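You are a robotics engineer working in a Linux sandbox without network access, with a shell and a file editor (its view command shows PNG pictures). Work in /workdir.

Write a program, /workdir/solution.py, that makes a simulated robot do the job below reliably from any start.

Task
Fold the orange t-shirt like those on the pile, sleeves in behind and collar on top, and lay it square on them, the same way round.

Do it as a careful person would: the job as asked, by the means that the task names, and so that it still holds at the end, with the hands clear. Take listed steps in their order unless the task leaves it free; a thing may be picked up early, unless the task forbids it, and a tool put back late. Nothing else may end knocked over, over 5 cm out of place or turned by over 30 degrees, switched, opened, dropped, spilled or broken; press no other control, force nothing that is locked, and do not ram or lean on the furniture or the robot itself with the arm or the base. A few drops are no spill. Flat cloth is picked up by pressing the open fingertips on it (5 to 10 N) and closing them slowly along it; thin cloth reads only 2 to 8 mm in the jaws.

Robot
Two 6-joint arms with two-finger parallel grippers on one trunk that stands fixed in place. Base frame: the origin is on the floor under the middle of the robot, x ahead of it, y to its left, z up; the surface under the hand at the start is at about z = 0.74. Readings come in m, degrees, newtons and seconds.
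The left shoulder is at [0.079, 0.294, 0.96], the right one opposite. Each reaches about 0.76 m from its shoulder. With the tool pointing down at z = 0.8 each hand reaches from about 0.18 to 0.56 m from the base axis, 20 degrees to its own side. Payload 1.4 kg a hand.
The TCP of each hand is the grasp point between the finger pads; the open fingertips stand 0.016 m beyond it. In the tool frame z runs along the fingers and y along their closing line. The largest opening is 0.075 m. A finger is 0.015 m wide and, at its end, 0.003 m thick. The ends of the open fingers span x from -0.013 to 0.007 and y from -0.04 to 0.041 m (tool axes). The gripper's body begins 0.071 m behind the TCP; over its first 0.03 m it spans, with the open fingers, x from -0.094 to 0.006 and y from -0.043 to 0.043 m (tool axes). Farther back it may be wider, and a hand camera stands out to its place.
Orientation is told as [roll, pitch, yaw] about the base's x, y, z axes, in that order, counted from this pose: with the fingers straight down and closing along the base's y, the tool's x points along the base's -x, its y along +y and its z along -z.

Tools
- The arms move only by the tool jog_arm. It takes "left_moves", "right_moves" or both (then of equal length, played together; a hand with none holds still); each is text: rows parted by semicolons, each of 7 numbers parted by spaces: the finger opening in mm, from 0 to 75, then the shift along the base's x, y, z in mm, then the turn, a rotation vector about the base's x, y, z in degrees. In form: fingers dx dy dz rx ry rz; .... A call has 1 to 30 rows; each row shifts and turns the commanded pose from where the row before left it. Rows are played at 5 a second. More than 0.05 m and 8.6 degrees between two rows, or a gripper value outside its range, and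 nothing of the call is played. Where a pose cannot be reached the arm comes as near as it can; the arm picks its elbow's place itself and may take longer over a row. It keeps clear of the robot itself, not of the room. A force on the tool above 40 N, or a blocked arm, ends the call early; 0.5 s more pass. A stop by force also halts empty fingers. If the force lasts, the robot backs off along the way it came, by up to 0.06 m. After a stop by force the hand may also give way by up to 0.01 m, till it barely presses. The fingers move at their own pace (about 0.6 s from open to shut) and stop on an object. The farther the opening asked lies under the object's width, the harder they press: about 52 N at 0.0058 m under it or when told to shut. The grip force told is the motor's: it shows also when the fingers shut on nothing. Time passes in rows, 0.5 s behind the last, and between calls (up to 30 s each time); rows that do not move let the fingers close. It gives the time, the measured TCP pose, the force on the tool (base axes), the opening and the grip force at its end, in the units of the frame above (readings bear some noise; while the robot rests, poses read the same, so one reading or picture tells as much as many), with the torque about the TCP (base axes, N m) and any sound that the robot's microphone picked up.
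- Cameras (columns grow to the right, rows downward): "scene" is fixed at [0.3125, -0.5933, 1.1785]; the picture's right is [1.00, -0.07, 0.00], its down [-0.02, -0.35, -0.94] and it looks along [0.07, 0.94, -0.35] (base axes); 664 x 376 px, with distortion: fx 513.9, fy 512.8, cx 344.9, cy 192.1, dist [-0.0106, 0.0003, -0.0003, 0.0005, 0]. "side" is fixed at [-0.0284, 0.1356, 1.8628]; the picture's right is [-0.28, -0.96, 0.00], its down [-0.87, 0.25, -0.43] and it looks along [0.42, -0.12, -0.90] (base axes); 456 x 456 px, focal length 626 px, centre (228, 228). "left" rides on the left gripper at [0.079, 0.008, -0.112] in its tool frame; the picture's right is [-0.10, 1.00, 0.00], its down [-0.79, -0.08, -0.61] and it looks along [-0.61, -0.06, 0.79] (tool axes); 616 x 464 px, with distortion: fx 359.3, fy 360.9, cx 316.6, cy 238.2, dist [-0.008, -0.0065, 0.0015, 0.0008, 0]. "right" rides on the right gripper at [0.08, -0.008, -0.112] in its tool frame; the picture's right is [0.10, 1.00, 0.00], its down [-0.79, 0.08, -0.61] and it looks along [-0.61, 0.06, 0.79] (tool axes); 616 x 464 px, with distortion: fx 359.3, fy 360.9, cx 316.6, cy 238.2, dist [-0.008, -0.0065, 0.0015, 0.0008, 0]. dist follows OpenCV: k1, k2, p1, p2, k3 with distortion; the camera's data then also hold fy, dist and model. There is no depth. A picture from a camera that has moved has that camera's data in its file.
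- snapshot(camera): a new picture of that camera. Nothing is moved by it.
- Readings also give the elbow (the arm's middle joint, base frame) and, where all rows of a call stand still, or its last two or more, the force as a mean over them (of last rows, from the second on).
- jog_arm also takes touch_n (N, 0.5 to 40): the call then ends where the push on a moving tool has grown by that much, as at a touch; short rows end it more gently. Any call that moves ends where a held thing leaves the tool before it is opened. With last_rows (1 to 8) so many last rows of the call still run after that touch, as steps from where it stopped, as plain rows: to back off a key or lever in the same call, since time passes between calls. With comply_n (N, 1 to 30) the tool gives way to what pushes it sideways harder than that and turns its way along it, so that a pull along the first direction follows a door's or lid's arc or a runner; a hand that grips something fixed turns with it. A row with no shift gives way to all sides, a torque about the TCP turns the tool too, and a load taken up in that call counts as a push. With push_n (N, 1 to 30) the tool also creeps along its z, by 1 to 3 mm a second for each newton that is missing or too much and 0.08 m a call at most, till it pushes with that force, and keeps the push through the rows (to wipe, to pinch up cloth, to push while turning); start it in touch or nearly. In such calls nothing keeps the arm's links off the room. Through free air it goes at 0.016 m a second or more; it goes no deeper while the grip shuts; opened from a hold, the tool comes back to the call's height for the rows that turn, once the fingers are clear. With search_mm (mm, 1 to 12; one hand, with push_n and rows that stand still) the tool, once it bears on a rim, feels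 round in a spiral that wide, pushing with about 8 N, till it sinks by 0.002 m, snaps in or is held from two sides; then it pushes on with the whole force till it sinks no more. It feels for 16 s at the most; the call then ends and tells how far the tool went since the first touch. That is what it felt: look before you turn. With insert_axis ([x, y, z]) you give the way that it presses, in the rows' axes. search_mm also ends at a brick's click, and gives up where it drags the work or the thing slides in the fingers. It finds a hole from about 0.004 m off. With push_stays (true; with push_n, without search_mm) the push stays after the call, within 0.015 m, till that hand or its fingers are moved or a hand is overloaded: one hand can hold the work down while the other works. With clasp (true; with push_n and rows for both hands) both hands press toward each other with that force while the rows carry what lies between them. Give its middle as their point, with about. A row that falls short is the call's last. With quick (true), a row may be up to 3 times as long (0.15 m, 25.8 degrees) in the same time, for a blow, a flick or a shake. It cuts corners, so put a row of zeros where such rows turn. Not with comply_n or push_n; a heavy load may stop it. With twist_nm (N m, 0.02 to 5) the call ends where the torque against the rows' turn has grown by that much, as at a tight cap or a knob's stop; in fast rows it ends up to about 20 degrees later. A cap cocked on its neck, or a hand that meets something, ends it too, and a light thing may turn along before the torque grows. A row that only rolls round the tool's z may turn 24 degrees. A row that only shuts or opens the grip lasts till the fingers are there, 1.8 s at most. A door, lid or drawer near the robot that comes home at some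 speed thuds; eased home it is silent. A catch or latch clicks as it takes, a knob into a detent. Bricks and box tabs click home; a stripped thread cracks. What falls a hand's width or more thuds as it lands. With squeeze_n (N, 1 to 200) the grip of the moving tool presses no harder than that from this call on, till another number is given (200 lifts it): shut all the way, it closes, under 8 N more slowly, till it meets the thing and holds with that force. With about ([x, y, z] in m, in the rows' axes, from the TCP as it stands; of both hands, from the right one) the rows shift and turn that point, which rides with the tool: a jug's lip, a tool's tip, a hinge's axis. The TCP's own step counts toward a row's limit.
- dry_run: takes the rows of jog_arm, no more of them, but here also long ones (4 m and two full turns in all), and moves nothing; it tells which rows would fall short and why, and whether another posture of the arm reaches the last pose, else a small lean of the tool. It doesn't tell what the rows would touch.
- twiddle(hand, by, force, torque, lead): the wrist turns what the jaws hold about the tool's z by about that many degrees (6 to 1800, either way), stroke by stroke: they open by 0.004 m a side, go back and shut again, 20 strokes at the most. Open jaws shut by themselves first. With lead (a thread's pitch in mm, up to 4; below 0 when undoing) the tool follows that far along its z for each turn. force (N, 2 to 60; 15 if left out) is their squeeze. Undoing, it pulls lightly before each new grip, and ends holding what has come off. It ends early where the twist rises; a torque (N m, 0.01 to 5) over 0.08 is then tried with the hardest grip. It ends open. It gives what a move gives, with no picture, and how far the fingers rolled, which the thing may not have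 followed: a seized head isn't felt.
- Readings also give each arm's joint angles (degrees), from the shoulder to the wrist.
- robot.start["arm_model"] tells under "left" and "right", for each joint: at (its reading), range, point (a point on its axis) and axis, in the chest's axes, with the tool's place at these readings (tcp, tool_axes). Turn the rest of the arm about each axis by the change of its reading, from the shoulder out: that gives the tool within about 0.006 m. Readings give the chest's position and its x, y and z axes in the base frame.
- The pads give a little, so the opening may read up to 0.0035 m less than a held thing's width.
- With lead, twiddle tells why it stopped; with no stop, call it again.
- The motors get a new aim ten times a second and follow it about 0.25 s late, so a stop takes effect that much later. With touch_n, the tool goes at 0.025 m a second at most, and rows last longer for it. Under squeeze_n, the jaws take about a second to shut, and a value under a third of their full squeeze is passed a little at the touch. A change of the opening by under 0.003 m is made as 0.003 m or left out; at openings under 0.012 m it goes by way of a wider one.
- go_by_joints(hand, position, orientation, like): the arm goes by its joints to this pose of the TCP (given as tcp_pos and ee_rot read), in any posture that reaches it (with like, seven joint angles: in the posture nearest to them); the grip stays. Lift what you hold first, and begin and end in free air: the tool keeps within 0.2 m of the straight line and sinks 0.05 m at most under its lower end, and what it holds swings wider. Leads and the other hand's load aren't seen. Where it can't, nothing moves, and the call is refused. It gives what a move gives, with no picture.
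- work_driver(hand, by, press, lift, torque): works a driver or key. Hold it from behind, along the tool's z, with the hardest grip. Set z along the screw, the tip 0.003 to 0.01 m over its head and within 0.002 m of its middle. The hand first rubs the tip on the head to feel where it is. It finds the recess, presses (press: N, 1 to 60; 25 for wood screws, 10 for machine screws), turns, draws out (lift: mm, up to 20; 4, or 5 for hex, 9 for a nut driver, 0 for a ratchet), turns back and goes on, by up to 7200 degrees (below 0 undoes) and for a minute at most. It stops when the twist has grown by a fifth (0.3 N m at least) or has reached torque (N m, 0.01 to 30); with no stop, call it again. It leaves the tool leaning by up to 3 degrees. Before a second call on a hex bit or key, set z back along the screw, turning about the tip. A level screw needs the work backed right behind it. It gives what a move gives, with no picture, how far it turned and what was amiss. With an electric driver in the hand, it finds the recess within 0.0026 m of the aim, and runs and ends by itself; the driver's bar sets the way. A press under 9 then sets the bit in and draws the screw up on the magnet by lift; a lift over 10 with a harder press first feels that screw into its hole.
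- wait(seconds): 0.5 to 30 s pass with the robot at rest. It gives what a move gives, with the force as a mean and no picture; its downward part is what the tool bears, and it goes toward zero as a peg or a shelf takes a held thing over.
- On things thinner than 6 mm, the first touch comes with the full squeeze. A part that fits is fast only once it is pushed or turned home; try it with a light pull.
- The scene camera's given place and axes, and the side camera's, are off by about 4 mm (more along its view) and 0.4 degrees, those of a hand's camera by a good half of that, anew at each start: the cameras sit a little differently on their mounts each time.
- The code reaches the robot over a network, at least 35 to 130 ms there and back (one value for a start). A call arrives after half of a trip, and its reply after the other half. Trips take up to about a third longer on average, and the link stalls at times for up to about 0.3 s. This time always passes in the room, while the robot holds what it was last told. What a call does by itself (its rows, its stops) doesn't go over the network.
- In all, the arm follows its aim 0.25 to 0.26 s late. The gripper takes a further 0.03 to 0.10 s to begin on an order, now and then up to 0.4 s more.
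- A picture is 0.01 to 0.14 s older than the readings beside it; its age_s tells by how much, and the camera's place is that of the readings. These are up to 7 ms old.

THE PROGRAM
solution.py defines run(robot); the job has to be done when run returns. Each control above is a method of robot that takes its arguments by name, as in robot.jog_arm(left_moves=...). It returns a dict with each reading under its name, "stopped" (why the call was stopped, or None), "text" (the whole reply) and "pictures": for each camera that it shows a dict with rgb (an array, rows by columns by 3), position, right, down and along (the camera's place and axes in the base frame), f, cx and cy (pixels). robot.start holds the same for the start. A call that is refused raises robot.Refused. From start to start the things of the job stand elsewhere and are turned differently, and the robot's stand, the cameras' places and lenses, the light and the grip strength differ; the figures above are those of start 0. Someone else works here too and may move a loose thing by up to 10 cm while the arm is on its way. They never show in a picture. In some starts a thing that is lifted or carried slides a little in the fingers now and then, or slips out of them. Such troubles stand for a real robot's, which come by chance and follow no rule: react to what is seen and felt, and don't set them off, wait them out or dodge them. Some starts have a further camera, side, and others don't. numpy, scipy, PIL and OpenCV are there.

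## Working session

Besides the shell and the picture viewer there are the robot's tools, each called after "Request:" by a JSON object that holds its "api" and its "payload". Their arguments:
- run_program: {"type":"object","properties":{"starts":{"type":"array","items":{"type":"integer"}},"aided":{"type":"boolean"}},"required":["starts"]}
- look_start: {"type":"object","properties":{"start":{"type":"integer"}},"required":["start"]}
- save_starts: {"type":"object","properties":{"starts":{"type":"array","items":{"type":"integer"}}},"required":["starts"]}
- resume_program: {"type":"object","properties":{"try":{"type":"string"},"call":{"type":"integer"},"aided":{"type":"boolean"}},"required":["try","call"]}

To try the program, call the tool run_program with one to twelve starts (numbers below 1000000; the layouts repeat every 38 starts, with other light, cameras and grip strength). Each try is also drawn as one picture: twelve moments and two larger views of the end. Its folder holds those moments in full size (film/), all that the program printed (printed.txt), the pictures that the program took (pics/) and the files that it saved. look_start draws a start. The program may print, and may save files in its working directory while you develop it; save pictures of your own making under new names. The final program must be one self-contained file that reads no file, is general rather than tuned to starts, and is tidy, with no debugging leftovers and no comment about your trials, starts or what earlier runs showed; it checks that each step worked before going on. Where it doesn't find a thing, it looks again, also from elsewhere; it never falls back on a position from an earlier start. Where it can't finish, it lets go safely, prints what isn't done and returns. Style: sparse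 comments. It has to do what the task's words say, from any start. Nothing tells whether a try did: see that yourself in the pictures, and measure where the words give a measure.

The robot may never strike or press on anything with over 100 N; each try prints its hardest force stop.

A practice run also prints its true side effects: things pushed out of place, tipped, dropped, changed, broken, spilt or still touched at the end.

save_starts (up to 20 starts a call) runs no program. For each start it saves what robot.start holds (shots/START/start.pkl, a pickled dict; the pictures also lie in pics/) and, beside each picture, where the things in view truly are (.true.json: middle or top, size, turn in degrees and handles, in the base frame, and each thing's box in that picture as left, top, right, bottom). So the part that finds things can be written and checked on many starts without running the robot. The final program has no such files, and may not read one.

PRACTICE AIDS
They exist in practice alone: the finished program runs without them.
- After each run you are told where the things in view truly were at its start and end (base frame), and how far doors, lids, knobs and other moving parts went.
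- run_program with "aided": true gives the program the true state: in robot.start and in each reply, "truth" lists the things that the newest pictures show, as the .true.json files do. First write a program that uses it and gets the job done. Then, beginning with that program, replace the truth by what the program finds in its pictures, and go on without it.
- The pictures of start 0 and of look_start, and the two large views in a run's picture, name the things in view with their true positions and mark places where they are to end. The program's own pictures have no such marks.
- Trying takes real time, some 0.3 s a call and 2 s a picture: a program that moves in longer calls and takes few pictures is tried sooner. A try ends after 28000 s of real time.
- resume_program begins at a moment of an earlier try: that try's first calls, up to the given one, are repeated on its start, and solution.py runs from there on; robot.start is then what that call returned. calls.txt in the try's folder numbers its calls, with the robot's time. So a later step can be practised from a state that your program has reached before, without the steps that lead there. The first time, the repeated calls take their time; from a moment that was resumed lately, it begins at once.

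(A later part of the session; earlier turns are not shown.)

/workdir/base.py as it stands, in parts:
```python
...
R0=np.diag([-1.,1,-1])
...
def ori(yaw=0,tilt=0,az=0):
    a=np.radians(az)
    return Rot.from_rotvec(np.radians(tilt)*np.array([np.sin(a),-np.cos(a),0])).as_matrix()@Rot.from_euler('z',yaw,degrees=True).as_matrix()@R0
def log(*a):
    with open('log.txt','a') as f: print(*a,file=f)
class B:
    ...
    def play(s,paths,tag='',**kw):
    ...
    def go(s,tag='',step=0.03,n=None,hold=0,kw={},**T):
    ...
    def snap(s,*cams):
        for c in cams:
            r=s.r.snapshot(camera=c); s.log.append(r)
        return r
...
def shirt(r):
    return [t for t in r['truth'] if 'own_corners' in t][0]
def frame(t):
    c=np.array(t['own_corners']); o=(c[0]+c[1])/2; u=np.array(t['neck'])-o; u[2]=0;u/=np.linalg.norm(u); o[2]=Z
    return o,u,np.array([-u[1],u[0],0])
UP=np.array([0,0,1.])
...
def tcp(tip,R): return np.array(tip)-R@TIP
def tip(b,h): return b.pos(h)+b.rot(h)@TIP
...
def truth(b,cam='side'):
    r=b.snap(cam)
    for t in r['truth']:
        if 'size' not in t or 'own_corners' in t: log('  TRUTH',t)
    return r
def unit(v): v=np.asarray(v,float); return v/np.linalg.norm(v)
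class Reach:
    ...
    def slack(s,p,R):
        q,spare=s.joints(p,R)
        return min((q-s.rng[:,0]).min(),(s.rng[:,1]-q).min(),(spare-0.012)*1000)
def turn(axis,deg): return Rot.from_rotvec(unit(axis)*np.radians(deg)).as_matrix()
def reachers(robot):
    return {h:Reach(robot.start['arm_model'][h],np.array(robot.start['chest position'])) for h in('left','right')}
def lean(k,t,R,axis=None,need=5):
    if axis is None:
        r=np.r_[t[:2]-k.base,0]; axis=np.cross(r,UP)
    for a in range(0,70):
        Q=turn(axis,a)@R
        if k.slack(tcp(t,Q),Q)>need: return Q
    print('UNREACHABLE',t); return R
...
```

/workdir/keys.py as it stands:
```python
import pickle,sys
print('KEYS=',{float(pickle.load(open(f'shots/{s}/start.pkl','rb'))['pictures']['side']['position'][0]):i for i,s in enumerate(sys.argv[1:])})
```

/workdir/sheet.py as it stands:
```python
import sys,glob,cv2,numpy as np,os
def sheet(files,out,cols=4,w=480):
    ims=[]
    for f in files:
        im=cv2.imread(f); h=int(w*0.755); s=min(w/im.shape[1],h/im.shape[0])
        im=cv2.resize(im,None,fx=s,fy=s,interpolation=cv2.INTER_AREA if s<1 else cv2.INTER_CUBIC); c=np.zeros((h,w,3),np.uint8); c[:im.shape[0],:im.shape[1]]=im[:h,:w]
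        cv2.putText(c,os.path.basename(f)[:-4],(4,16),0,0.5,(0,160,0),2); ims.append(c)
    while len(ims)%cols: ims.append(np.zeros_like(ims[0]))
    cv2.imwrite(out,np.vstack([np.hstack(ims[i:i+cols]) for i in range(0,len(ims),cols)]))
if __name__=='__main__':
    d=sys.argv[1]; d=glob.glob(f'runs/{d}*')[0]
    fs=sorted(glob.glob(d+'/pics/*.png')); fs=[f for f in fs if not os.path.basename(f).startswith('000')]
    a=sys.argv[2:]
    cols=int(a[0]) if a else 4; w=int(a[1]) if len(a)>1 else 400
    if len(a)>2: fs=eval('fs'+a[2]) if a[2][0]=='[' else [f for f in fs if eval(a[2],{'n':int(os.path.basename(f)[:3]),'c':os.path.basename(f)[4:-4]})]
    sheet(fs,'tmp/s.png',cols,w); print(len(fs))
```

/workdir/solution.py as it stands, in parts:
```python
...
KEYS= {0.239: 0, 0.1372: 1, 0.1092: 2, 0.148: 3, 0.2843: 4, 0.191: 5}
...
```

View /workdir/tmp/s.png

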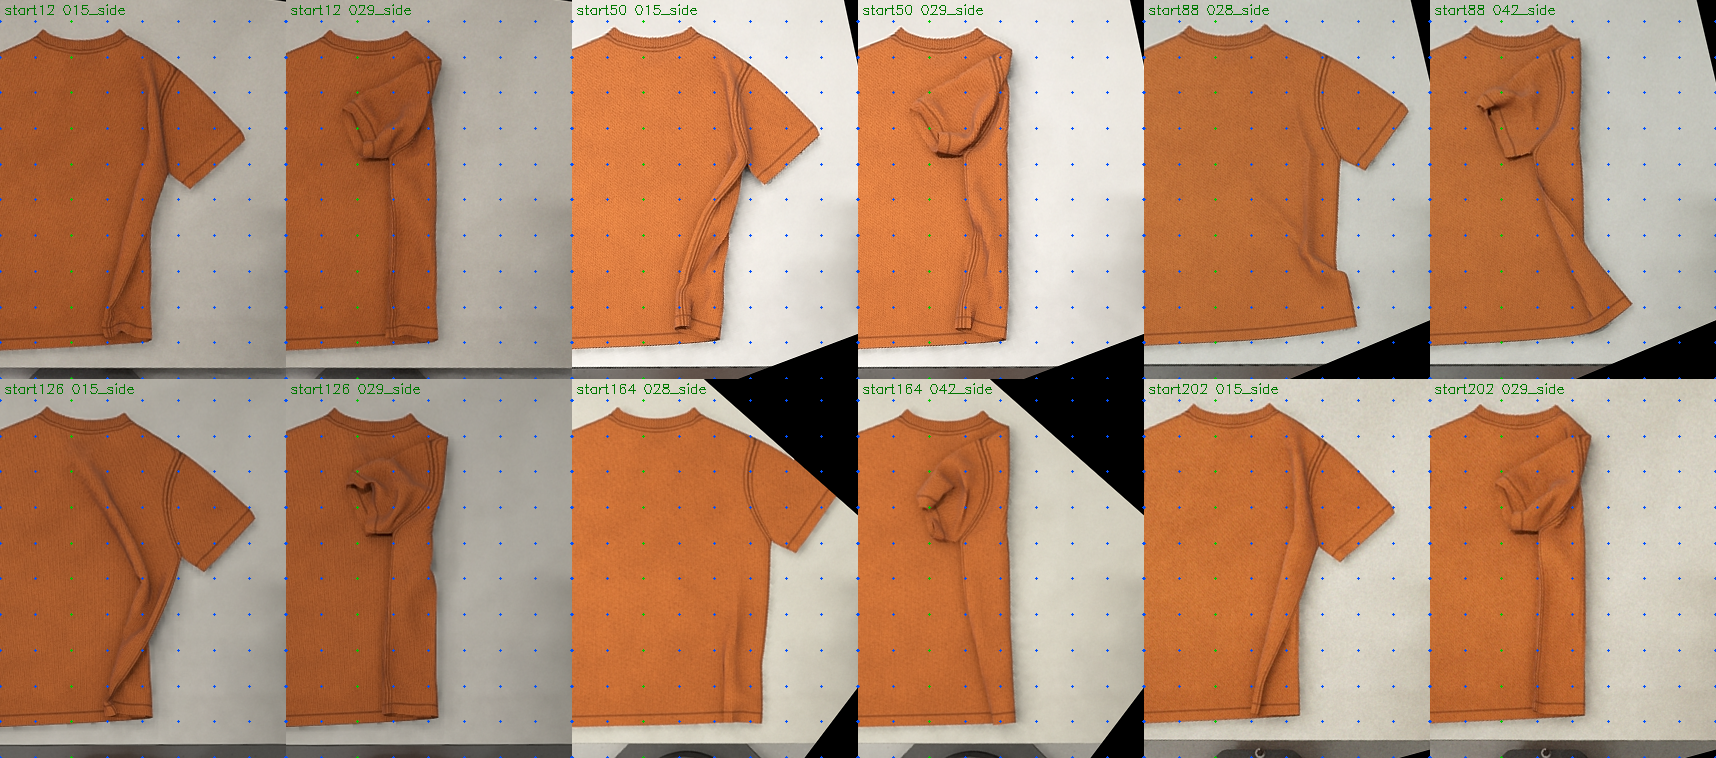

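```bash
cd /workdir; ls runs/015_start12/pics | grep png; ls runs/015_start12/film; python3 - <<'E'
from sheet import sheet
import glob
fs=[]
for s in (12,202):
    fs+=[f for f in sorted(glob.glob(f'runs/015_start{s}/pics/*right.png')) if '000_' not in f]
sheet(fs,'tmp/s.png',4,460)
E
```

```text
000_left.png
000_right.png
000_scene.png
000_side.png
005_right.png
009_right.png
015_side.png
018_right.png
023_right.png
029_side.png
00_0s.png
01_6s.png
02_6s.png
03_12s.png
04_17s.png
05_17s.png
06_25s.png
07_25s.png
08_30s.png
09_37s.png
10_37s.png
11_37s.png
```

View /workdir/tmp/s.png

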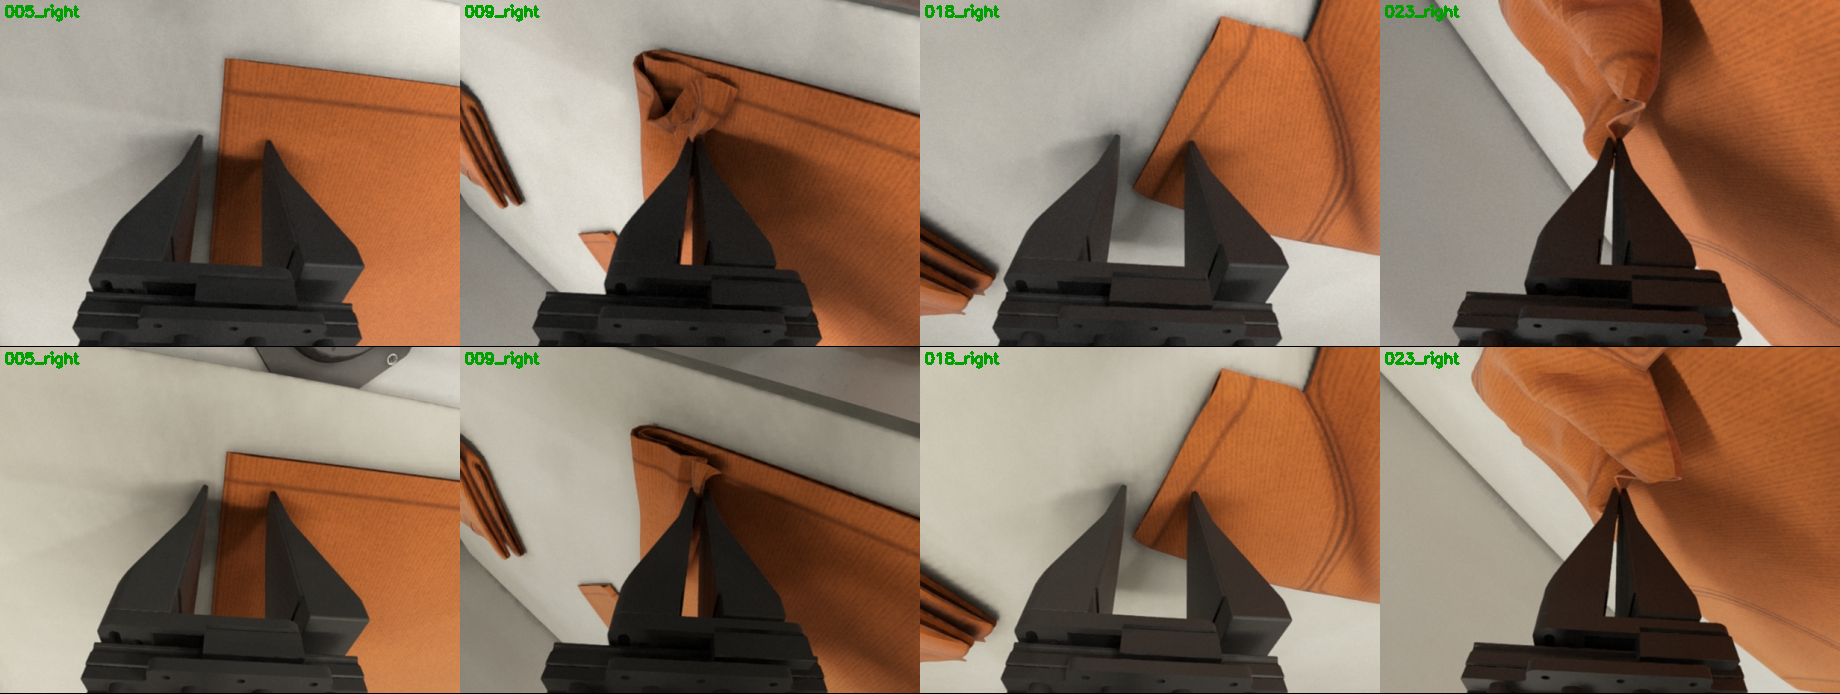

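```bash
cd /workdir; cat > e9.py <<'E'
def pinch(b,h,k,e,out,R,depth=0.028,gap=0.006,press=0.02,tip_in=7,snap=True):
    for attempt in range(3):
        Q=turn(np.cross(UP,out),tip_in+4*attempt)@R
        span=depth+gap
        y=Q[:,1]*np.sign(Q[:,1]@out); w=span/np.hypot(*y[:2]); dz=abs(y[2])*w/2
        c=e+out*(gap-span/2); aim=c.copy()
        Q=lean(k,c-out*span/2-UP*press,Q,need=5)
        b.go('above',hold=2,step=0.04,**{h:(tcp(c+UP*(0.02+dz),Q),Q,w*1000)})
        d=aim-tip(b,h); d[2]=0; c=c+d*0.7
        b.go('down',step=0.012,hold=1,**{h:(tcp(c-UP*(press-dz),Q),)})
        if snap: b.snap(h)
        inner=tip(b,h)-out*span/2
        gs=list(np.arange(w*1000-4,11,-4))+[0,0,0,0]
        b.play({h:[(tcp(c-out*0.5*span*(1-g/1000/w)-UP*(press-dz*g/1000/w),Q),Q,g) for g in gs]},'close')
        inner[2]=Z
        if b.last[h+'_width']>0.0012: break
        log('MISS'); b.go('open',n=1,**{h:(None,None,w*1000)}); depth+=0.004
    return inner,Q
def hand(yaw,roll=0,pitch=0): return turn(UP,yaw)@turn([1,0,0],roll)@turn([0,-1,0],pitch)@R0
def fit(k,p,yaw,roll=0,pitch=0,need=5):
    for a in range(pitch,60):
        R=hand(yaw,roll,a)
        if k.slack(tcp(p,R),R)>need: return R
    log('UNREACHABLE',p); return R
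def bow(s): return (1.03-np.hypot(2*s-1,0.25))/0.78
def hem(b,K,o,u,v,sg,hu=0.018,hroll=35,hend=0.04,hap=0.8,hd=0.026,htip=7,**_):
    yaw=np.degrees(np.arctan2(u[1],u[0]))
    h='right' if sg<0 else 'left'; k=K[h]
    R=hand(yaw,0,-12)
    p0,R=pinch(b,h,k,o+hu*u+sg*v*0.1665,sg*v,R,hd,tip_in=htip,snap=False)
    p1=o+hu*u+sg*v*hend; d=np.linalg.norm(p1-p0)/2
    n=12; path=[(tcp(p0,R),R,0)]
    for s in np.arange(1,n+1)/n:
        p=p0+(p1-p0)*s+UP*(hap*d*bow(s)+0.018*s)
        Rs=fit(k,p,yaw,sg*(hroll*s-htip*(1-s)),int(-12*(1-s)),3); path.append((tcp(p,Rs),Rs,0))
    b.play({h:path+[path[-1]]},'arc')
    b.go('open',n=1,**{h:(None,None,24)})
    p=p-sg*v*0.025+UP*0.01; Rs=fit(k,p,yaw,sg*hroll,-5,3)
    b.go('off',step=0.012,**{h:(tcp(p,Rs),Rs)})
    p=p+UP*0.05; Rs=fit(k,p,yaw,sg*hroll*0.5,0,3)
    b.go('up',**{h:(tcp(p,Rs),Rs)})
    b.go('park',step=0.045,**{h:([0.36,sg*0.2,0.86],ori(0))})
    truth(b)
def sleeve(b,K,o,u,v,sg,apex=0.75,roll=45,extra=0.0,zend=0.02,du=0.0,sd=0.026,vf=0.092,stip=7,wo=24,**_):
    yaw=np.degrees(np.arctan2(u[1],u[0]))
    h='right' if sg<0 else 'left'; k=K[h]
    out=sg*v
    e0=o+0.336*u+sg*v*0.259
    shift=np.array(shirt(b.last)['own_corners'][3 if sg<0 else 2])-(o+0.3463*u+sg*0.2524*v); shift[2]=0
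    log('shift',shift)
    p0,R=pinch(b,h,k,e0+shift,out,hand(yaw),sd,tip_in=stip)
    q0=e0-out*sd
    d=(q0-o)@v*sg-vf
    p1=q0-sg*v*(2*d+extra)+u*du
    n=22; path=[(tcp(p0,R),R,0)]
    for s in np.arange(1,n+1)/n:
        p=p0+(p1-p0)*s+UP*(apex*d*bow(s)+zend*s)
        Rs=fit(k,p,yaw,sg*(roll*s-stip*(1-s)))
        path.append((tcp(p,Rs),Rs,0))
    b.play({h:path+[path[-1]]},'arc')
    b.snap(h)
    b.go('open',n=1,**{h:(None,None,wo)})
    b.snap(h)
    p=p-sg*v*0.03+UP*0.005; Rs=fit(k,p,yaw,sg*roll)
    b.go('off',step=0.012,**{h:(tcp(p,Rs),Rs)})
    b.snap(h)
    p=p+UP*0.06; Rs=fit(k,p,yaw,sg*roll*0.5)
    b.go('up',**{h:(tcp(p,Rs),Rs)})
    b.go('park',step=0.045,**{h:([0.3,sg*0.36,0.92],ori(0))})
    truth(b)
def main(robot):
    b=B(robot); K=reachers(robot)
    V=dict(extra=-0.02,roll=35)
    V.update([{},dict(sd=0.02),dict(sd=0.034),dict(stip=20,htip=20),dict(apex=0.55,extra=-0.005),dict(zend=0.035,extra=-0.005,roll=20)][KEYS[robot.start['pictures']['side']['position'][0]]])
    log(V)
    b.go('park',step=0.045,left=([0.28,0.36,0.92],ori(0)))
    o,u,v=frame(shirt(robot.start))
    for sg in(-1,1):
        hem(b,K,o,u,v,sg,**V)
        sleeve(b,K,o,u,v,sg,**V)
        t=shirt(b.last); c=np.array(t['own_corners'][1]); c[2]=Z
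        u=unit(np.r_[(np.array(t['neck'])-c)[:2],0]); u=turn(UP,np.degrees(np.arctan2(0.1665,0.435)))@u; v=np.cross(UP,u); o=c-v*0.1665
E
python3 - <<'E'
import numpy as np
from base import *
Q=turn(np.cross(UP,[0,-1,0]),20)@R0; print(Q[:,2],Q[:,1])
E
(cat base.py; python3 keys.py 12 50 88 126 164 202; cat e9.py) > solution.py; python3 mock.py 12 50 88 126 164 202 2>&1 | tail -40
```

```text
[ 0.          0.34202014 -0.93969262] [0.         0.93969262 0.34202014]
call 15 right row 2 camera [0.432 0.047 0.761]
call 21 left row 12 camera [ 0.177 -0.063  0.856]
call 21 left row 13 camera [ 0.177 -0.063  0.856]
call 22 left row 0 camera [ 0.177 -0.063  0.856]
call 23 left row 0 camera [ 0.169 -0.068  0.854]
call 23 left row 1 camera [ 0.162 -0.072  0.851]
call 23 left row 2 camera [ 0.155 -0.077  0.848]
call 24 left row 0 camera [ 0.162 -0.073  0.872]
call 29 left row 21 slack -11.5 [ 0.573 -0.053  0.772] [91. 19. 32. 56. -9.]
call 29 left row 21 camera [ 0.436 -0.053  0.763]
call 29 left row 22 slack -25.9 [ 0.574 -0.066  0.765] [94. 14. 35. 58. -9.]
call 29 left row 22 camera [ 0.437 -0.065  0.756]
call 29 left row 23 slack -25.9 [ 0.574 -0.066  0.765] [94. 14. 35. 58. -9.]
call 29 left row 23 camera [ 0.437 -0.065  0.756]
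call 30 left row 0 slack -25.9 [ 0.574 -0.066  0.765] [94. 14. 35. 58. -9.]
call 30 left row 0 camera [ 0.437 -0.065  0.756]
call 31 left row 0 slack -34.3 [ 0.574 -0.076  0.766] [ 94.  14.  36.  58. -10.]
call 31 left row 0 camera [ 0.437 -0.075  0.757]
call 31 left row 1 slack -42.8 [ 0.575 -0.086  0.768] [ 93.  14.  37.  59. -11.]
call 31 left row 1 camera [ 0.437 -0.085  0.759]
call 31 left row 2 slack -51.3 [ 0.575 -0.096  0.77 ] [ 93.  14.  38.  59. -12.]
call 31 left row 2 camera [ 0.438 -0.095  0.761]
call 32 left row 0 slack -39.7 [ 0.575 -0.095  0.79 ] [ 90.  14.  39.  56. -15.]
call 32 left row 1 slack -28.7 [ 0.575 -0.095  0.81 ] [ 88.  14.  39.  52. -18.]
call 32 left row 2 slack -18.4 [ 0.575 -0.094  0.83 ] [ 85.  14.  40.  49. -20.]
164 ok 67.2
call 21 left row 12 camera [ 0.177 -0.063  0.856]
call 21 left row 13 camera [ 0.177 -0.063  0.856]
call 22 left row 0 camera [ 0.177 -0.063  0.856]
call 23 left row 0 camera [ 0.169 -0.068  0.854]
call 23 left row 1 camera [ 0.162 -0.072  0.851]
call 23 left row 2 camera [ 0.155 -0.077  0.848]
call 24 left row 0 camera [ 0.162 -0.073  0.872]
call 31 left row 0 slack -5.3 [ 0.574 -0.075  0.782] [ 82.  32.  24.  50. -18.]
call 31 left row 1 slack -13.4 [ 0.575 -0.085  0.784] [ 91.  14.  35.  50. -18.]
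call 31 left row 2 slack -21.6 [ 0.575 -0.095  0.785] [ 90.  14.  36.  51. -19.]
call 32 left row 0 slack -15.2 [ 0.575 -0.094  0.805] [ 88.  14.  37.  49. -21.]
call 32 left row 1 slack -9.6 [ 0.575 -0.094  0.825] [ 80.  25.  32.  47. -23.]
call 32 left row 2 slack -4.8 [ 0.575 -0.094  0.845] [ 74.  33.  29.  45. -24.]
202 ok 67.2
```

```bash
cd /workdir; python3 - <<'E'
s=open('e9.py').read()
a=s.index('def sleeve'); 
s=s[:a]+'''def sleeve(b,K,o,u,v,sg,apex=0.75,roll=0,extra=-0.01,zend=0.012,du=0.0,sd=0.026,vf=0.092,stip=7,wo=24,vt=0.015,vend=0.045,mid=0,rback=0,**_):
    yaw=np.degrees(np.arctan2(u[1],u[0]))
    h='right' if sg<0 else 'left'; k=K[h]
    out=sg*v; e0=o+0.336*u+sg*v*0.259
    if mid: out=-0.535*u+0.845*sg*v; e0=o+0.31*u+sg*v*0.241; yaw+=sg*32
    shift=np.array(shirt(b.last)['own_corners'][3 if sg<0 else 2])-(o+0.3463*u+sg*0.2524*v); shift[2]=0
    log('shift',shift)
    p0,R=pinch(b,h,k,e0+shift,out,hand(yaw),sd,tip_in=stip)
    q0=e0-out*sd
    d=(q0-o)@v*sg-vf
    p1=q0-sg*v*(2*d+extra)+u*du
    n=22; path=[(tcp(p0,R),R,0)]
    for s in np.arange(1,n+1)/n:
        p=p0+(p1-p0)*s+UP*(apex*d*bow(s)+0.02*s)
        Rs=fit(k,p,yaw,sg*(roll*s-stip*(1-s)))
        path.append((tcp(p,Rs),Rs,0))
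        if -(p-o)@v*sg>vt: break
    pa=p; pb=p1+v*(sg*vend-(p1-o)@v)+UP*zend; ra=roll*s
    if vend>-1:
      for s in np.arange(1,9)/8:
        p=pa+(pb-pa)*[s*s,s*s,np.sin(s*np.pi/2)]; Rs=fit(k,p,yaw,sg*(ra*(1-s)-rback*s)); path.append((tcp(p,Rs),Rs,0))
    b.play({h:path+[path[-1]]},'arc')
    b.snap(h)
    p=p+out*wo/2000*(1 if vend>-1 else -1)
    b.go('open',n=3,**{h:(tcp(p,Rs),None,wo)})
    b.snap(h)
    if vend<=-1:
        p=p-sg*v*0.02; Rs=fit(k,p,yaw,sg*roll); b.go('off',step=0.012,**{h:(tcp(p,Rs),Rs)})
    p=p+UP*0.06; Rs=fit(k,p,yaw,0)
    b.go('up',**{h:(tcp(p,Rs),Rs)})
    b.snap(h)
    b.go('park',step=0.045,**{h:([0.3,sg*0.36,0.92],ori(0))})
    truth(b)
def main(robot):
    b=B(robot); K=reachers(robot)
    V=dict()
    V.update([{},dict(vt=0.03,vend=0.03,zend=0.0),dict(mid=1,sd=0.03),dict(stip=20,htip=20,rback=20,zend=0.018),dict(vt=1,vend=-1,roll=30,extra=-0.02,sd=0.022),dict(vt=1,vend=-1,roll=30,extra=-0.01,sd=0.032,stip=20,htip=14)][KEYS[robot.start['pictures']['side']['position'][0]]])
    log(V)
    b.go('park',step=0.045,left=([0.28,0.36,0.92],ori(0)))
    o,u,v=frame(shirt(robot.start))
    for sg in(-1,):
        hem(b,K,o,u,v,sg,**V)
        sleeve(b,K,o,u,v,sg,**V)
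'''
open('e9.py','w').write(s)
E
(cat base.py; python3 keys.py 12 50 88 126 164 202; cat e9.py) > solution.py; python3 mock.py 12 50 88 126 164 202 2>&1 | tail -40
```

```text
12 ok 34.800000000000004
50 ok 35.4
88 ok 35.0
126 ok 35.2
call 14 right row 1 slack 0.8 [0.571 0.026 0.767] [ 79.  39.  27. -49.  11.]
call 14 right row 2 slack -2.1 [0.571 0.03  0.767] [ 80.  36.  29. -49.  12.]
call 15 right row 1 camera [0.432 0.041 0.76 ]
164 ok 34.800000000000004
call 14 right row 1 slack 0.8 [0.571 0.026 0.767] [ 79.  39.  27. -49.  11.]
call 14 right row 2 slack -2.1 [0.571 0.03  0.767] [ 80.  36.  29. -49.  12.]
call 15 right row 1 camera [0.432 0.041 0.76 ]
202 ok 35.4
```

```bash
cd /workdir; sed -i 's/roll=30,extra=-0.02/roll=15,extra=-0.02/; s/roll=30,extra=-0.01/roll=15,extra=-0.01/; s/p=p-sg\*v\*0.02; Rs=fit(k,p,yaw,sg\*roll)/p=p-sg*v*0.02; Rs=fit(k,p,yaw,sg*roll*0.5)/' e9.py
(cat base.py; python3 keys.py 12 50 88 126 164 202; cat e9.py) > solution.py; python3 mock.py 12 50 88 126 164 202 2>&1 | tail -40
```

```text
12 ok 34.800000000000004
50 ok 35.4
88 ok 35.0
126 ok 35.2
call 14 right row 1 slack 0.5 [0.572 0.025 0.769] [ 75.  39.  35. -35.  22.]
call 14 right row 2 slack -2.1 [0.572 0.029 0.769] [ 77.  36.  36. -35.  22.]
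164 ok 34.4
call 14 right row 1 slack 0.6 [0.572 0.025 0.769] [ 75.  39.  35. -35.  22.]
call 14 right row 2 slack -2.1 [0.572 0.029 0.769] [ 77.  36.  36. -35.  22.]
202 ok 35.0
```

Request:
{"api": "run_program", "payload": {"starts": [12,50,88,126,164,202], "aided": true}}

```text
start 12: the program ran to its end; ended at 51 s after 33 calls; force stops 1, the hardest at 40 N; side effects: none; picture: runs/016_start12/film.png
truly, at the start (base frame, m): orange t-shirt middle [0.483, -0.022, 0.742], its own corners (two of the hem, then the upper outer ends) [[0.258, -0.197, 0.742], [0.245, 0.135, 0.742], [0.588, 0.235, 0.743], [0.606, -0.269, 0.741]], the middle of its top edge [0.686, -0.014, 0.742], 100% lying open; folded orange t-shirt middle [0.491, -0.496, 0.771], turned -88.0 degrees; folded orange t-shirt middle [0.501, -0.49, 0.75], turned -90.0 degrees
truly, at the end (base frame, m): orange t-shirt middle [0.478, 0.0, 0.745], its own corners (two of the hem, then the upper outer ends) [[0.27, -0.04, 0.758], [0.238, 0.124, 0.742], [0.579, 0.23, 0.742], [0.608, -0.066, 0.759]], the middle of its top edge [0.679, -0.018, 0.742], 80% lying open; folded orange t-shirt middle [0.491, -0.496, 0.771], turned -88.0 degrees; folded orange t-shirt middle [0.501, -0.49, 0.75], turned -90.0 degrees

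start 50: the program ran to its end; ended at 36 s after 23 calls; force stops 0; side effects: none; picture: runs/016_start50/film.png
truly, at the start (base frame, m): orange t-shirt middle [0.483, -0.022, 0.742], its own corners (two of the hem, then the upper outer ends) [[0.258, -0.197, 0.742], [0.245, 0.135, 0.742], [0.588, 0.235, 0.743], [0.606, -0.269, 0.741]], the middle of its top edge [0.686, -0.014, 0.742], 100% lying open; folded orange t-shirt middle [0.491, -0.496, 0.771], turned -88.0 degrees; folded orange t-shirt middle [0.501, -0.49, 0.75], turned -90.0 degrees
truly, at the end (base frame, m): orange t-shirt middle [0.488, -0.032, 0.745], its own corners (two of the hem, then the upper outer ends) [[0.266, -0.055, 0.754], [0.28, 0.138, 0.742], [0.635, 0.166, 0.741], [0.595, -0.048, 0.751]], the middle of its top edge [0.679, -0.093, 0.742], 78% lying open; folded orange t-shirt middle [0.491, -0.496, 0.771], turned -88.0 degrees; folded orange t-shirt middle [0.501, -0.49, 0.75], turned -90.0 degrees

start 88: the program ran to its end; ended at 37 s after 23 calls; force stops 0; side effects: none; picture: runs/016_start88/film.png
truly, at the start (base frame, m): orange t-shirt middle [0.483, -0.022, 0.742], its own corners (two of the hem, then the upper outer ends) [[0.258, -0.197, 0.742], [0.245, 0.135, 0.742], [0.588, 0.235, 0.743], [0.606, -0.269, 0.741]], the middle of its top edge [0.686, -0.014, 0.742], 100% lying open; folded orange t-shirt middle [0.491, -0.496, 0.771], turned -88.0 degrees; folded orange t-shirt middle [0.501, -0.49, 0.75], turned -90.0 degrees
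truly, at the end (base frame, m): orange t-shirt middle [0.483, -0.035, 0.744], its own corners (two of the hem, then the upper outer ends) [[0.258, -0.048, 0.747], [0.279, 0.137, 0.742], [0.636, 0.157, 0.741], [0.583, -0.065, 0.771]], the middle of its top edge [0.668, -0.102, 0.742], 78% lying open; folded orange t-shirt middle [0.491, -0.496, 0.771], turned -88.0 degrees; folded orange t-shirt middle [0.501, -0.49, 0.75], turned -90.0 degrees

start 126: the program ran to its end; ended at 58 s after 36 calls; force stops 1, the hardest at 40 N; side effects: none; picture: runs/016_start126/film.png
truly, at the start (base frame, m): orange t-shirt middle [0.483, -0.022, 0.742], its own corners (two of the hem, then the upper outer ends) [[0.258, -0.197, 0.742], [0.245, 0.135, 0.742], [0.588, 0.235, 0.743], [0.606, -0.269, 0.741]], the middle of its top edge [0.686, -0.014, 0.742], 100% lying open; folded orange t-shirt middle [0.491, -0.496, 0.771], turned -88.0 degrees; folded orange t-shirt middle [0.501, -0.49, 0.75], turned -90.0 degrees
truly, at the end (base frame, m): orange t-shirt middle [0.484, -0.01, 0.745], its own corners (two of the hem, then the upper outer ends) [[0.255, -0.116, 0.747], [0.254, 0.134, 0.742], [0.601, 0.216, 0.742], [0.616, -0.094, 0.758]], the middle of its top edge [0.684, -0.037, 0.742], 81% lying open; folded orange t-shirt middle [0.491, -0.496, 0.771], turned -88.0 degrees; folded orange t-shirt middle [0.501, -0.49, 0.75], turned -90.0 degrees

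start 164: the program ran to its end; ended at 41 s after 23 calls; force stops 0; side effects: none; picture: runs/016_start164/film.png
truly, at the start (base frame, m): orange t-shirt middle [0.483, -0.022, 0.742], its own corners (two of the hem, then the upper outer ends) [[0.258, -0.197, 0.742], [0.245, 0.135, 0.742], [0.588, 0.235, 0.743], [0.606, -0.269, 0.741]], the middle of its top edge [0.686, -0.014, 0.742], 100% lying open; folded orange t-shirt middle [0.491, -0.496, 0.771], turned -88.0 degrees; folded orange t-shirt middle [0.501, -0.49, 0.75], turned -90.0 degrees
truly, at the end (base frame, m): orange t-shirt middle [0.476, 0.004, 0.744], its own corners (two of the hem, then the upper outer ends) [[0.263, -0.06, 0.767], [0.24, 0.131, 0.742], [0.585, 0.229, 0.742], [0.588, 0.025, 0.752]], the middle of its top edge [0.677, -0.017, 0.742], 80% lying open; folded orange t-shirt middle [0.491, -0.496, 0.771], turned -88.0 degrees; folded orange t-shirt middle [0.501, -0.49, 0.75], turned -90.0 degrees

start 202: the program ran to its end; ended at 69 s after 43 calls; force stops 1, the hardest at 40 N; side effects: none; picture: runs/016_start202/film.png
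truly, at the start (base frame, m): orange t-shirt middle [0.483, -0.022, 0.742], its own corners (two of the hem, then the upper outer ends) [[0.258, -0.197, 0.742], [0.245, 0.135, 0.742], [0.588, 0.235, 0.743], [0.606, -0.269, 0.741]], the middle of its top edge [0.686, -0.014, 0.742], 100% lying open; folded orange t-shirt middle [0.491, -0.496, 0.771], turned -88.0 degrees; folded orange t-shirt middle [0.501, -0.49, 0.75], turned -90.0 degrees
truly, at the end (base frame, m): orange t-shirt middle [0.475, -0.032, 0.742], its own corners (two of the hem, then the upper outer ends) [[0.25, -0.205, 0.742], [0.238, 0.126, 0.742], [0.58, 0.224, 0.742], [0.598, -0.279, 0.741]], the middle of its top edge [0.676, -0.025, 0.742], 100% lying open; folded orange t-shirt middle [0.491, -0.496, 0.771], turned -88.0 degrees; folded orange t-shirt middle [0.501, -0.49, 0.75], turned -90.0 degrees
```

```bash
cd /workdir; python3 top.py 6 6 '[-2:]' 'y=(0.12,-0.28),x=(0.73,0.2),res=0.0014'; for d in runs/016*; do grep -h "close\|Error" $d/log.txt | cut -c1-150; done
```

```text
close t=8.0 right cmd [ 0.2725 -0.17    0.7362] got [0.2745, -0.1791, 0.7619] rot [6.2, 11.8, 3.9] F [-3.2, -1.8, 1.1] w 0.0036 gf 12.5 
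close t=23.6 right cmd [ 0.5429 -0.2288  0.7356] got [0.5513, -0.2372, 0.7716] rot [6.1, -5.3, 2.4] F [-2.1, -0.8, 1.0] w 0.0 gf 36.0 
close t=30.5 right cmd [ 0.5456 -0.2246  0.7354] got [0.5547, -0.2346, 0.772] rot [10.1, -5.6, 2.2] F [-1.7, -0.8, 1.0] w 0.0 gf 38.6 
close t=37.6 right cmd [ 0.5414 -0.2232  0.7352] got [0.5478, -0.2363, 0.7628] rot [13.9, -4.5, 2.0] F [9.1, -1.8, 2.4] w 0.0013 gf 50.6 
close t=8.2 right cmd [ 0.2732 -0.1767  0.7353] got [0.2782, -0.2032, 0.759] rot [15.3, 11.9, 5.1] F [2.1, -13.6, 25.0] w 0.0 gf 34.5 
close t=15.5 right cmd [ 0.2742 -0.1739  0.7349] got [0.2801, -0.1999, 0.7592] rot [20.3, 11.7, 5.5] F [3.7, -16.9, 26.3] w 0.0 gf 34.8 
close t=21.8 right cmd [ 0.2752 -0.17    0.7344] got [0.281, -0.197, 0.7631] rot [25.9, 11.8, 6.0] F [1.5, 0.3, 2.4] w 0.0126 gf 0.0 stopped in row 9 
close t=37.2 right cmd [ 0.5808 -0.2366  0.7337] got [0.5852, -0.2671, 0.7605] rot [19.3, -13.8, 0.3] F [9.0, -2.4, 0.9] w 0.0 gf 39.1 
close t=45.0 right cmd [ 0.5767 -0.2315  0.7332] got [0.5814, -0.2631, 0.762] rot [22.9, -13.6, 0.4] F [3.8, -1.9, -0.3] w 0.0014 gf 51.0 
close t=8.2 right cmd [ 0.2721 -0.1705  0.7362] got [0.2734, -0.1763, 0.7599] rot [6.9, 12.8, 3.4] F [1.5, -5.2, 18.7] w 0.0024 gf 7.4 
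close t=28.1 right cmd [ 0.5339 -0.2358  0.7358] got [0.5396, -0.2429, 0.7583] rot [7.4, -3.1, 1.9] F [-0.4, -2.8, 7.4] w 0.0029 gf 9.5 
close t=8.1 right cmd [ 0.2726 -0.1733  0.7358] got [0.2698, -0.1805, 0.7605] rot [13.9, 13.7, 4.2] F [0.0, -5.5, 19.7] w 0.0 gf 37.4 
close t=15.9 right cmd [ 0.275  -0.1716  0.7355] got [0.2767, -0.1751, 0.7634] rot [17.4, 11.2, 5.8] F [-2.7, -1.6, 1.7] w 0.0 gf 37.8 
close t=23.1 right cmd [ 0.2768 -0.1676  0.7351] got [0.2827, -0.1705, 0.7637] rot [21.0, 10.1, 6.6] F [-0.3, -0.7, 2.2] w 0.0 gf 39.5 
close t=40.2 right cmd [ 0.577  -0.2544  0.7339] got [0.5861, -0.2585, 0.7729] rot [19.7, -14.7, 1.9] F [0.1, -1.5, 2.5] w 0.0 gf 39.1 
close t=47.4 right cmd [ 0.5741 -0.2513  0.7335] got [0.5812, -0.255, 0.7683] rot [23.8, -14.1, 2.0] F [3.1, -1.0, 1.5] w 0.0 gf 39.3 
close t=55.0 right cmd [ 0.5785 -0.2475  0.7329] got [0.5849, -0.2526, 0.7667] rot [28.0, -15.0, 1.8] F [2.4, -0.6, 1.7] w 0.0 gf 36.1 
close t=8.1 right cmd [ 0.2711 -0.1718  0.7362] got [0.2746, -0.1795, 0.7603] rot [6.8, 12.6, 3.2] F [0.6, -4.8, 19.9] w 0.0021 gf 17.5 
close t=22.5 right cmd [ 0.5323 -0.2299  0.7358] got [0.5379, -0.2395, 0.7583] rot [7.3, -2.3, 1.7] F [8.2, -1.0, 7.3] w 0.0024 gf 19.7 
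close t=8.2 right cmd [ 0.2725 -0.1704  0.7362] got [0.2737, -0.1771, 0.7601] rot [6.9, 12.7, 3.3] F [-0.4, -5.9, 19.0] w 0.0028 gf 6.8 
close t=23.9 right cmd [ 0.5244 -0.2261  0.7359] got [0.5274, -0.2309, 0.7585] rot [8.0, -1.0, -30.1] F [-7.5, -2.8, 6.5] w 0.0028 gf 13.6 
```

View /workdir/tmp/s.png

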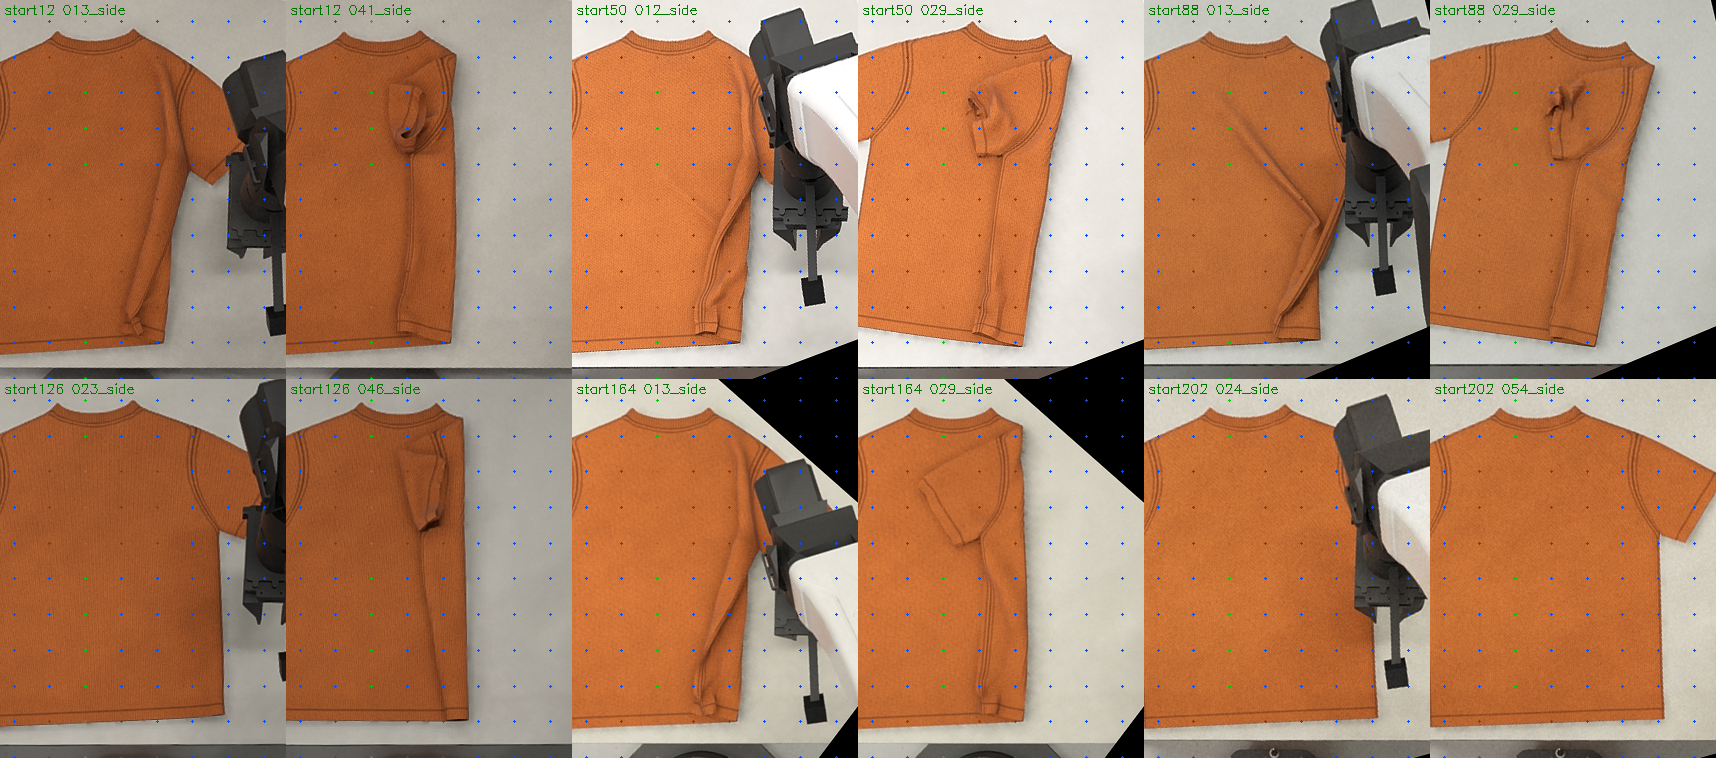

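```bash
cd /workdir; grep -v TRUTH runs/016_start12/log.txt | cut -c1-260 | head -16; echo; grep -v TRUTH runs/016_start202/log.txt | cut -c1-260 | head -12;echo; grep -v TRUTH runs/016_start164/log.txt | cut -c1-260 | head -22; grep -i -m3 "stop" runs/016_start12/calls.txt | cut -c1-600
```

```text
{}
park t=1.8 left cmd [0.28 0.36 0.92] got [0.2805, 0.3577, 0.9208] rot [-0.2, 0.6, 2.6] F [3.2, 1.8, 1.3] w 0.075 gf 0.0 
above t=4.0 right cmd [ 0.2761 -0.1886  0.7781] got [0.2801, -0.1922, 0.7836] rot [6.4, 11.1, 3.9] F [0.7, -0.8, 2.4] w 0.0324 gf 0.1 
down t=5.6 right cmd [ 0.2731 -0.186   0.7381] got [0.2786, -0.1917, 0.7608] rot [6.2, 11.6, 3.7] F [0.1, 1.1, 2.5] w 0.0323 gf 0.0 stopped in row 5 (right hand): the force on the tool passed its limit at 40 N (the readings are from after the stop); the comman
close t=8.0 right cmd [ 0.2725 -0.17    0.7362] got [0.2745, -0.1791, 0.7619] rot [6.2, 11.8, 3.9] F [-3.2, -1.8, 1.1] w 0.0036 gf 12.5 
arc t=11.4 right cmd [ 0.2677 -0.0612  0.7711] got [0.2734, -0.0641, 0.7947] rot [-34.1, 0.1, 2.1] F [-2.3, -5.0, -0.1] w 0.0034 gf 11.2 
open t=12.9 right cmd [ 0.2677 -0.0612  0.7711] got [0.2733, -0.065, 0.7958] rot [-34.4, 0.0, 1.9] F [0.1, -0.7, 0.1] w 0.0244 gf 0.1 
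off t=14.1 right cmd [ 0.2681 -0.0361  0.7812] got [0.2785, -0.0419, 0.8052] rot [-34.5, 2.1, 0.3] F [-3.5, -6.0, 1.2] w 0.0244 gf 0.1 
up t=15.3 right cmd [ 0.2669 -0.0406  0.8332] got [0.2686, -0.048, 0.8557] rot [-20.9, -0.2, 1.9] F [2.2, 3.8, 0.9] w 0.0244 gf 0.1 
park t=17.0 right cmd [ 0.36 -0.2   0.86] got [0.3598, -0.209, 0.8772] rot [-3.3, 0.7, -2.3] F [2.7, -0.3, -1.3] w 0.0244 gf 0.2 
shift [-0.04540296  0.01966826  0.        ]
above t=19.4 right cmd [ 0.5476 -0.2492  0.7776] got [0.553, -0.2551, 0.8071] rot [5.8, -5.2, 2.0] F [-10.3, -0.5, 0.0] w 0.0334 gf 0.1 
down t=21.0 right cmd [ 0.5435 -0.2448  0.7376] got [0.5534, -0.2527, 0.7759] rot [5.9, -5.7, 2.2] F [0.4, -0.4, 2.3] w 0.0334 gf 0.1 
close t=23.6 right cmd [ 0.5429 -0.2288  0.7356] got [0.5513, -0.2372, 0.7716] rot [6.1, -5.3, 2.4] F [-2.1, -0.8, 1.0] w 0.0 gf 36.0 
MISS
open t=24.6 right cmd [ 0.5429 -0.2288  0.7356] got [0.5512, -0.2372, 0.7713] rot [6.1, -5.3, 2.5] F [-4.7, -0.8, 1.6] w 0.0319 gf 0.2 

{'vt': 1, 'vend': -1, 'roll': 15, 'extra': -0.01, 'sd': 0.032, 'stip': 20, 'htip': 14}
park t=2.0 left cmd [0.28 0.36 0.92] got [0.2758, 0.3559, 0.925] rot [0.8, -0.2, 2.8] F [-0.5, -0.6, 1.3] w 0.075 gf 0.0 
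above t=4.2 right cmd [ 0.2762 -0.1906  0.7798] got [0.2801, -0.1922, 0.7834] rot [13.5, 11.1, 4.4] F [0.4, -0.5, 1.3] w 0.033 gf 0.1 
down t=5.7 right cmd [ 0.2732 -0.1893  0.7398] got [0.2789, -0.1922, 0.7622] rot [13.5, 11.3, 4.4] F [1.3, -3.2, 17.8] w 0.033 gf 0.2 
close t=8.1 right cmd [ 0.2726 -0.1733  0.7358] got [0.2698, -0.1805, 0.7605] rot [13.9, 13.7, 4.2] F [0.0, -5.5, 19.7] w 0.0 gf 37.4 
MISS
open t=10.5 right cmd [ 0.2726 -0.1733  0.7358] got [0.2668, -0.1777, 0.7656] rot [15.3, 14.9, 3.9] F [1.1, 1.0, 2.1] w 0.0328 gf 0.0 
above t=11.9 right cmd [ 0.2761 -0.1897  0.7813] got [0.2768, -0.1896, 0.7772] rot [17.7, 11.6, 5.8] F [2.6, 0.9, -2.6] w 0.0382 gf 0.1 
down t=13.4 right cmd [ 0.2757 -0.1896  0.7413] got [0.2789, -0.1889, 0.7655] rot [17.8, 11.2, 5.9] F [0.6, 0.1, 2.3] w 0.0382 gf 0.1 stopped in row 5 (right hand): the force on the tool passed its limit at 40 N (the readings are from after the stop); the comm
close t=15.9 right cmd [ 0.275  -0.1716  0.7355] got [0.2767, -0.1751, 0.7634] rot [17.4, 11.2, 5.8] F [-2.7, -1.6, 1.7] w 0.0 gf 37.8 
MISS
open t=17.1 right cmd [ 0.275  -0.1716  0.7355] got [0.2773, -0.167, 0.7677] rot [19.7, 11.7, 5.7] F [-1.5, 0.0, 4.7] w 0.0378 gf 0.1 

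{'vt': 1, 'vend': -1, 'roll': 15, 'extra': -0.02, 'sd': 0.022}
park t=2.0 left cmd [0.28 0.36 0.92] got [0.281, 0.3567, 0.9198] rot [-0.3, 1.0, 2.4] F [4.7, 1.4, 1.2] w 0.075 gf 0.0 
above t=4.2 right cmd [ 0.2761 -0.1886  0.7781] got [0.2806, -0.1915, 0.7817] rot [6.5, 10.9, 3.9] F [0.9, -1.7, 2.2] w 0.0319 gf 0.1 
down t=5.8 right cmd [ 0.2727 -0.1865  0.7381] got [0.2782, -0.191, 0.7596] rot [6.4, 11.3, 3.8] F [-0.1, -3.2, 19.3] w 0.0321 gf 0.6 
close t=8.2 right cmd [ 0.2721 -0.1705  0.7362] got [0.2734, -0.1763, 0.7599] rot [6.9, 12.8, 3.4] F [1.5, -5.2, 18.7] w 0.0024 gf 7.4 
arc t=11.7 right cmd [ 0.2677 -0.0612  0.7711] got [0.2692, -0.0593, 0.7729] rot [-33.3, 0.2, 2.0] F [-3.6, -5.9, 1.9] w 0.0022 gf 6.5 
open t=17.7 right cmd [ 0.2677 -0.0612  0.7711] got [0.2694, -0.0601, 0.7738] rot [-33.4, 0.2, 1.8] F [0.7, 0.2, -0.4] w 0.0242 gf 0.0 
off t=19.0 right cmd [ 0.2681 -0.0361  0.7812] got [0.2748, -0.036, 0.7843] rot [-34.0, 2.7, 0.0] F [-3.1, -5.7, 0.9] w 0.0242 gf 0.2 
up t=20.2 right cmd [ 0.2669 -0.0406  0.8332] got [0.2642, -0.0449, 0.8331] rot [-20.1, 0.2, 1.6] F [2.0, 3.8, 0.4] w 0.0242 gf 0.1 
park t=21.8 right cmd [ 0.36 -0.2   0.86] got [0.3594, -0.2036, 0.8558] rot [-2.1, 0.5, -2.4] F [5.0, 0.9, -0.9] w 0.0242 gf 0.0 
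shift [-0.05640296  0.02066826  0.        ]
above t=24.2 right cmd [ 0.5372 -0.2501  0.7775] got [0.5409, -0.2505, 0.7832] rot [6.6, -2.8, 2.0] F [-10.1, -0.2, 0.8] w 0.0273 gf 0.0 
down t=25.8 right cmd [ 0.5344 -0.2498  0.7375] got [0.5397, -0.2503, 0.7582] rot [6.6, -2.8, 2.1] F [2.7, 0.4, 5.7] w 0.0273 gf 0.0 
close t=28.1 right cmd [ 0.5339 -0.2358  0.7358] got [0.5396, -0.2429, 0.7583] rot [7.4, -3.1, 1.9] F [-0.4, -2.8, 7.4] w 0.0029 gf 9.5 
arc t=33.6 right cmd [0.5728 0.0171 0.7692] got [0.5691, 0.0145, 0.7753] rot [-18.7, -40.2, 14.8] F [-7.9, -7.2, 1.3] w 0.0026 gf 8.6 
open t=34.9 right cmd [0.5723 0.0291 0.7692] got [0.5757, 0.0298, 0.7779] rot [-18.5, -42.0, 15.0] F [-7.8, -7.4, 1.2] w 0.0244 gf 0.0 
off t=36.1 right cmd [0.5712 0.0478 0.769 ] got [0.5722, 0.0338, 0.7616] rot [-14.5, -43.3, 11.6] F [7.2, 5.5, 0.4] w 0.0242 gf 0.1 
up t=37.3 right cmd [0.5718 0.0466 0.8298] got [0.571, 0.0453, 0.8146] rot [-2.3, -42.3, 3.7] F [-0.3, 0.2, -1.0] w 0.0244 gf 0.1 
park t=40.4 right cmd [ 0.3  -0.36  0.92] got [0.3091, -0.3608, 0.9178] rot [-0.9, -1.3, -2.0] F [3.2, -0.8, 0.6] w 0.0244 gf 0.1 
```

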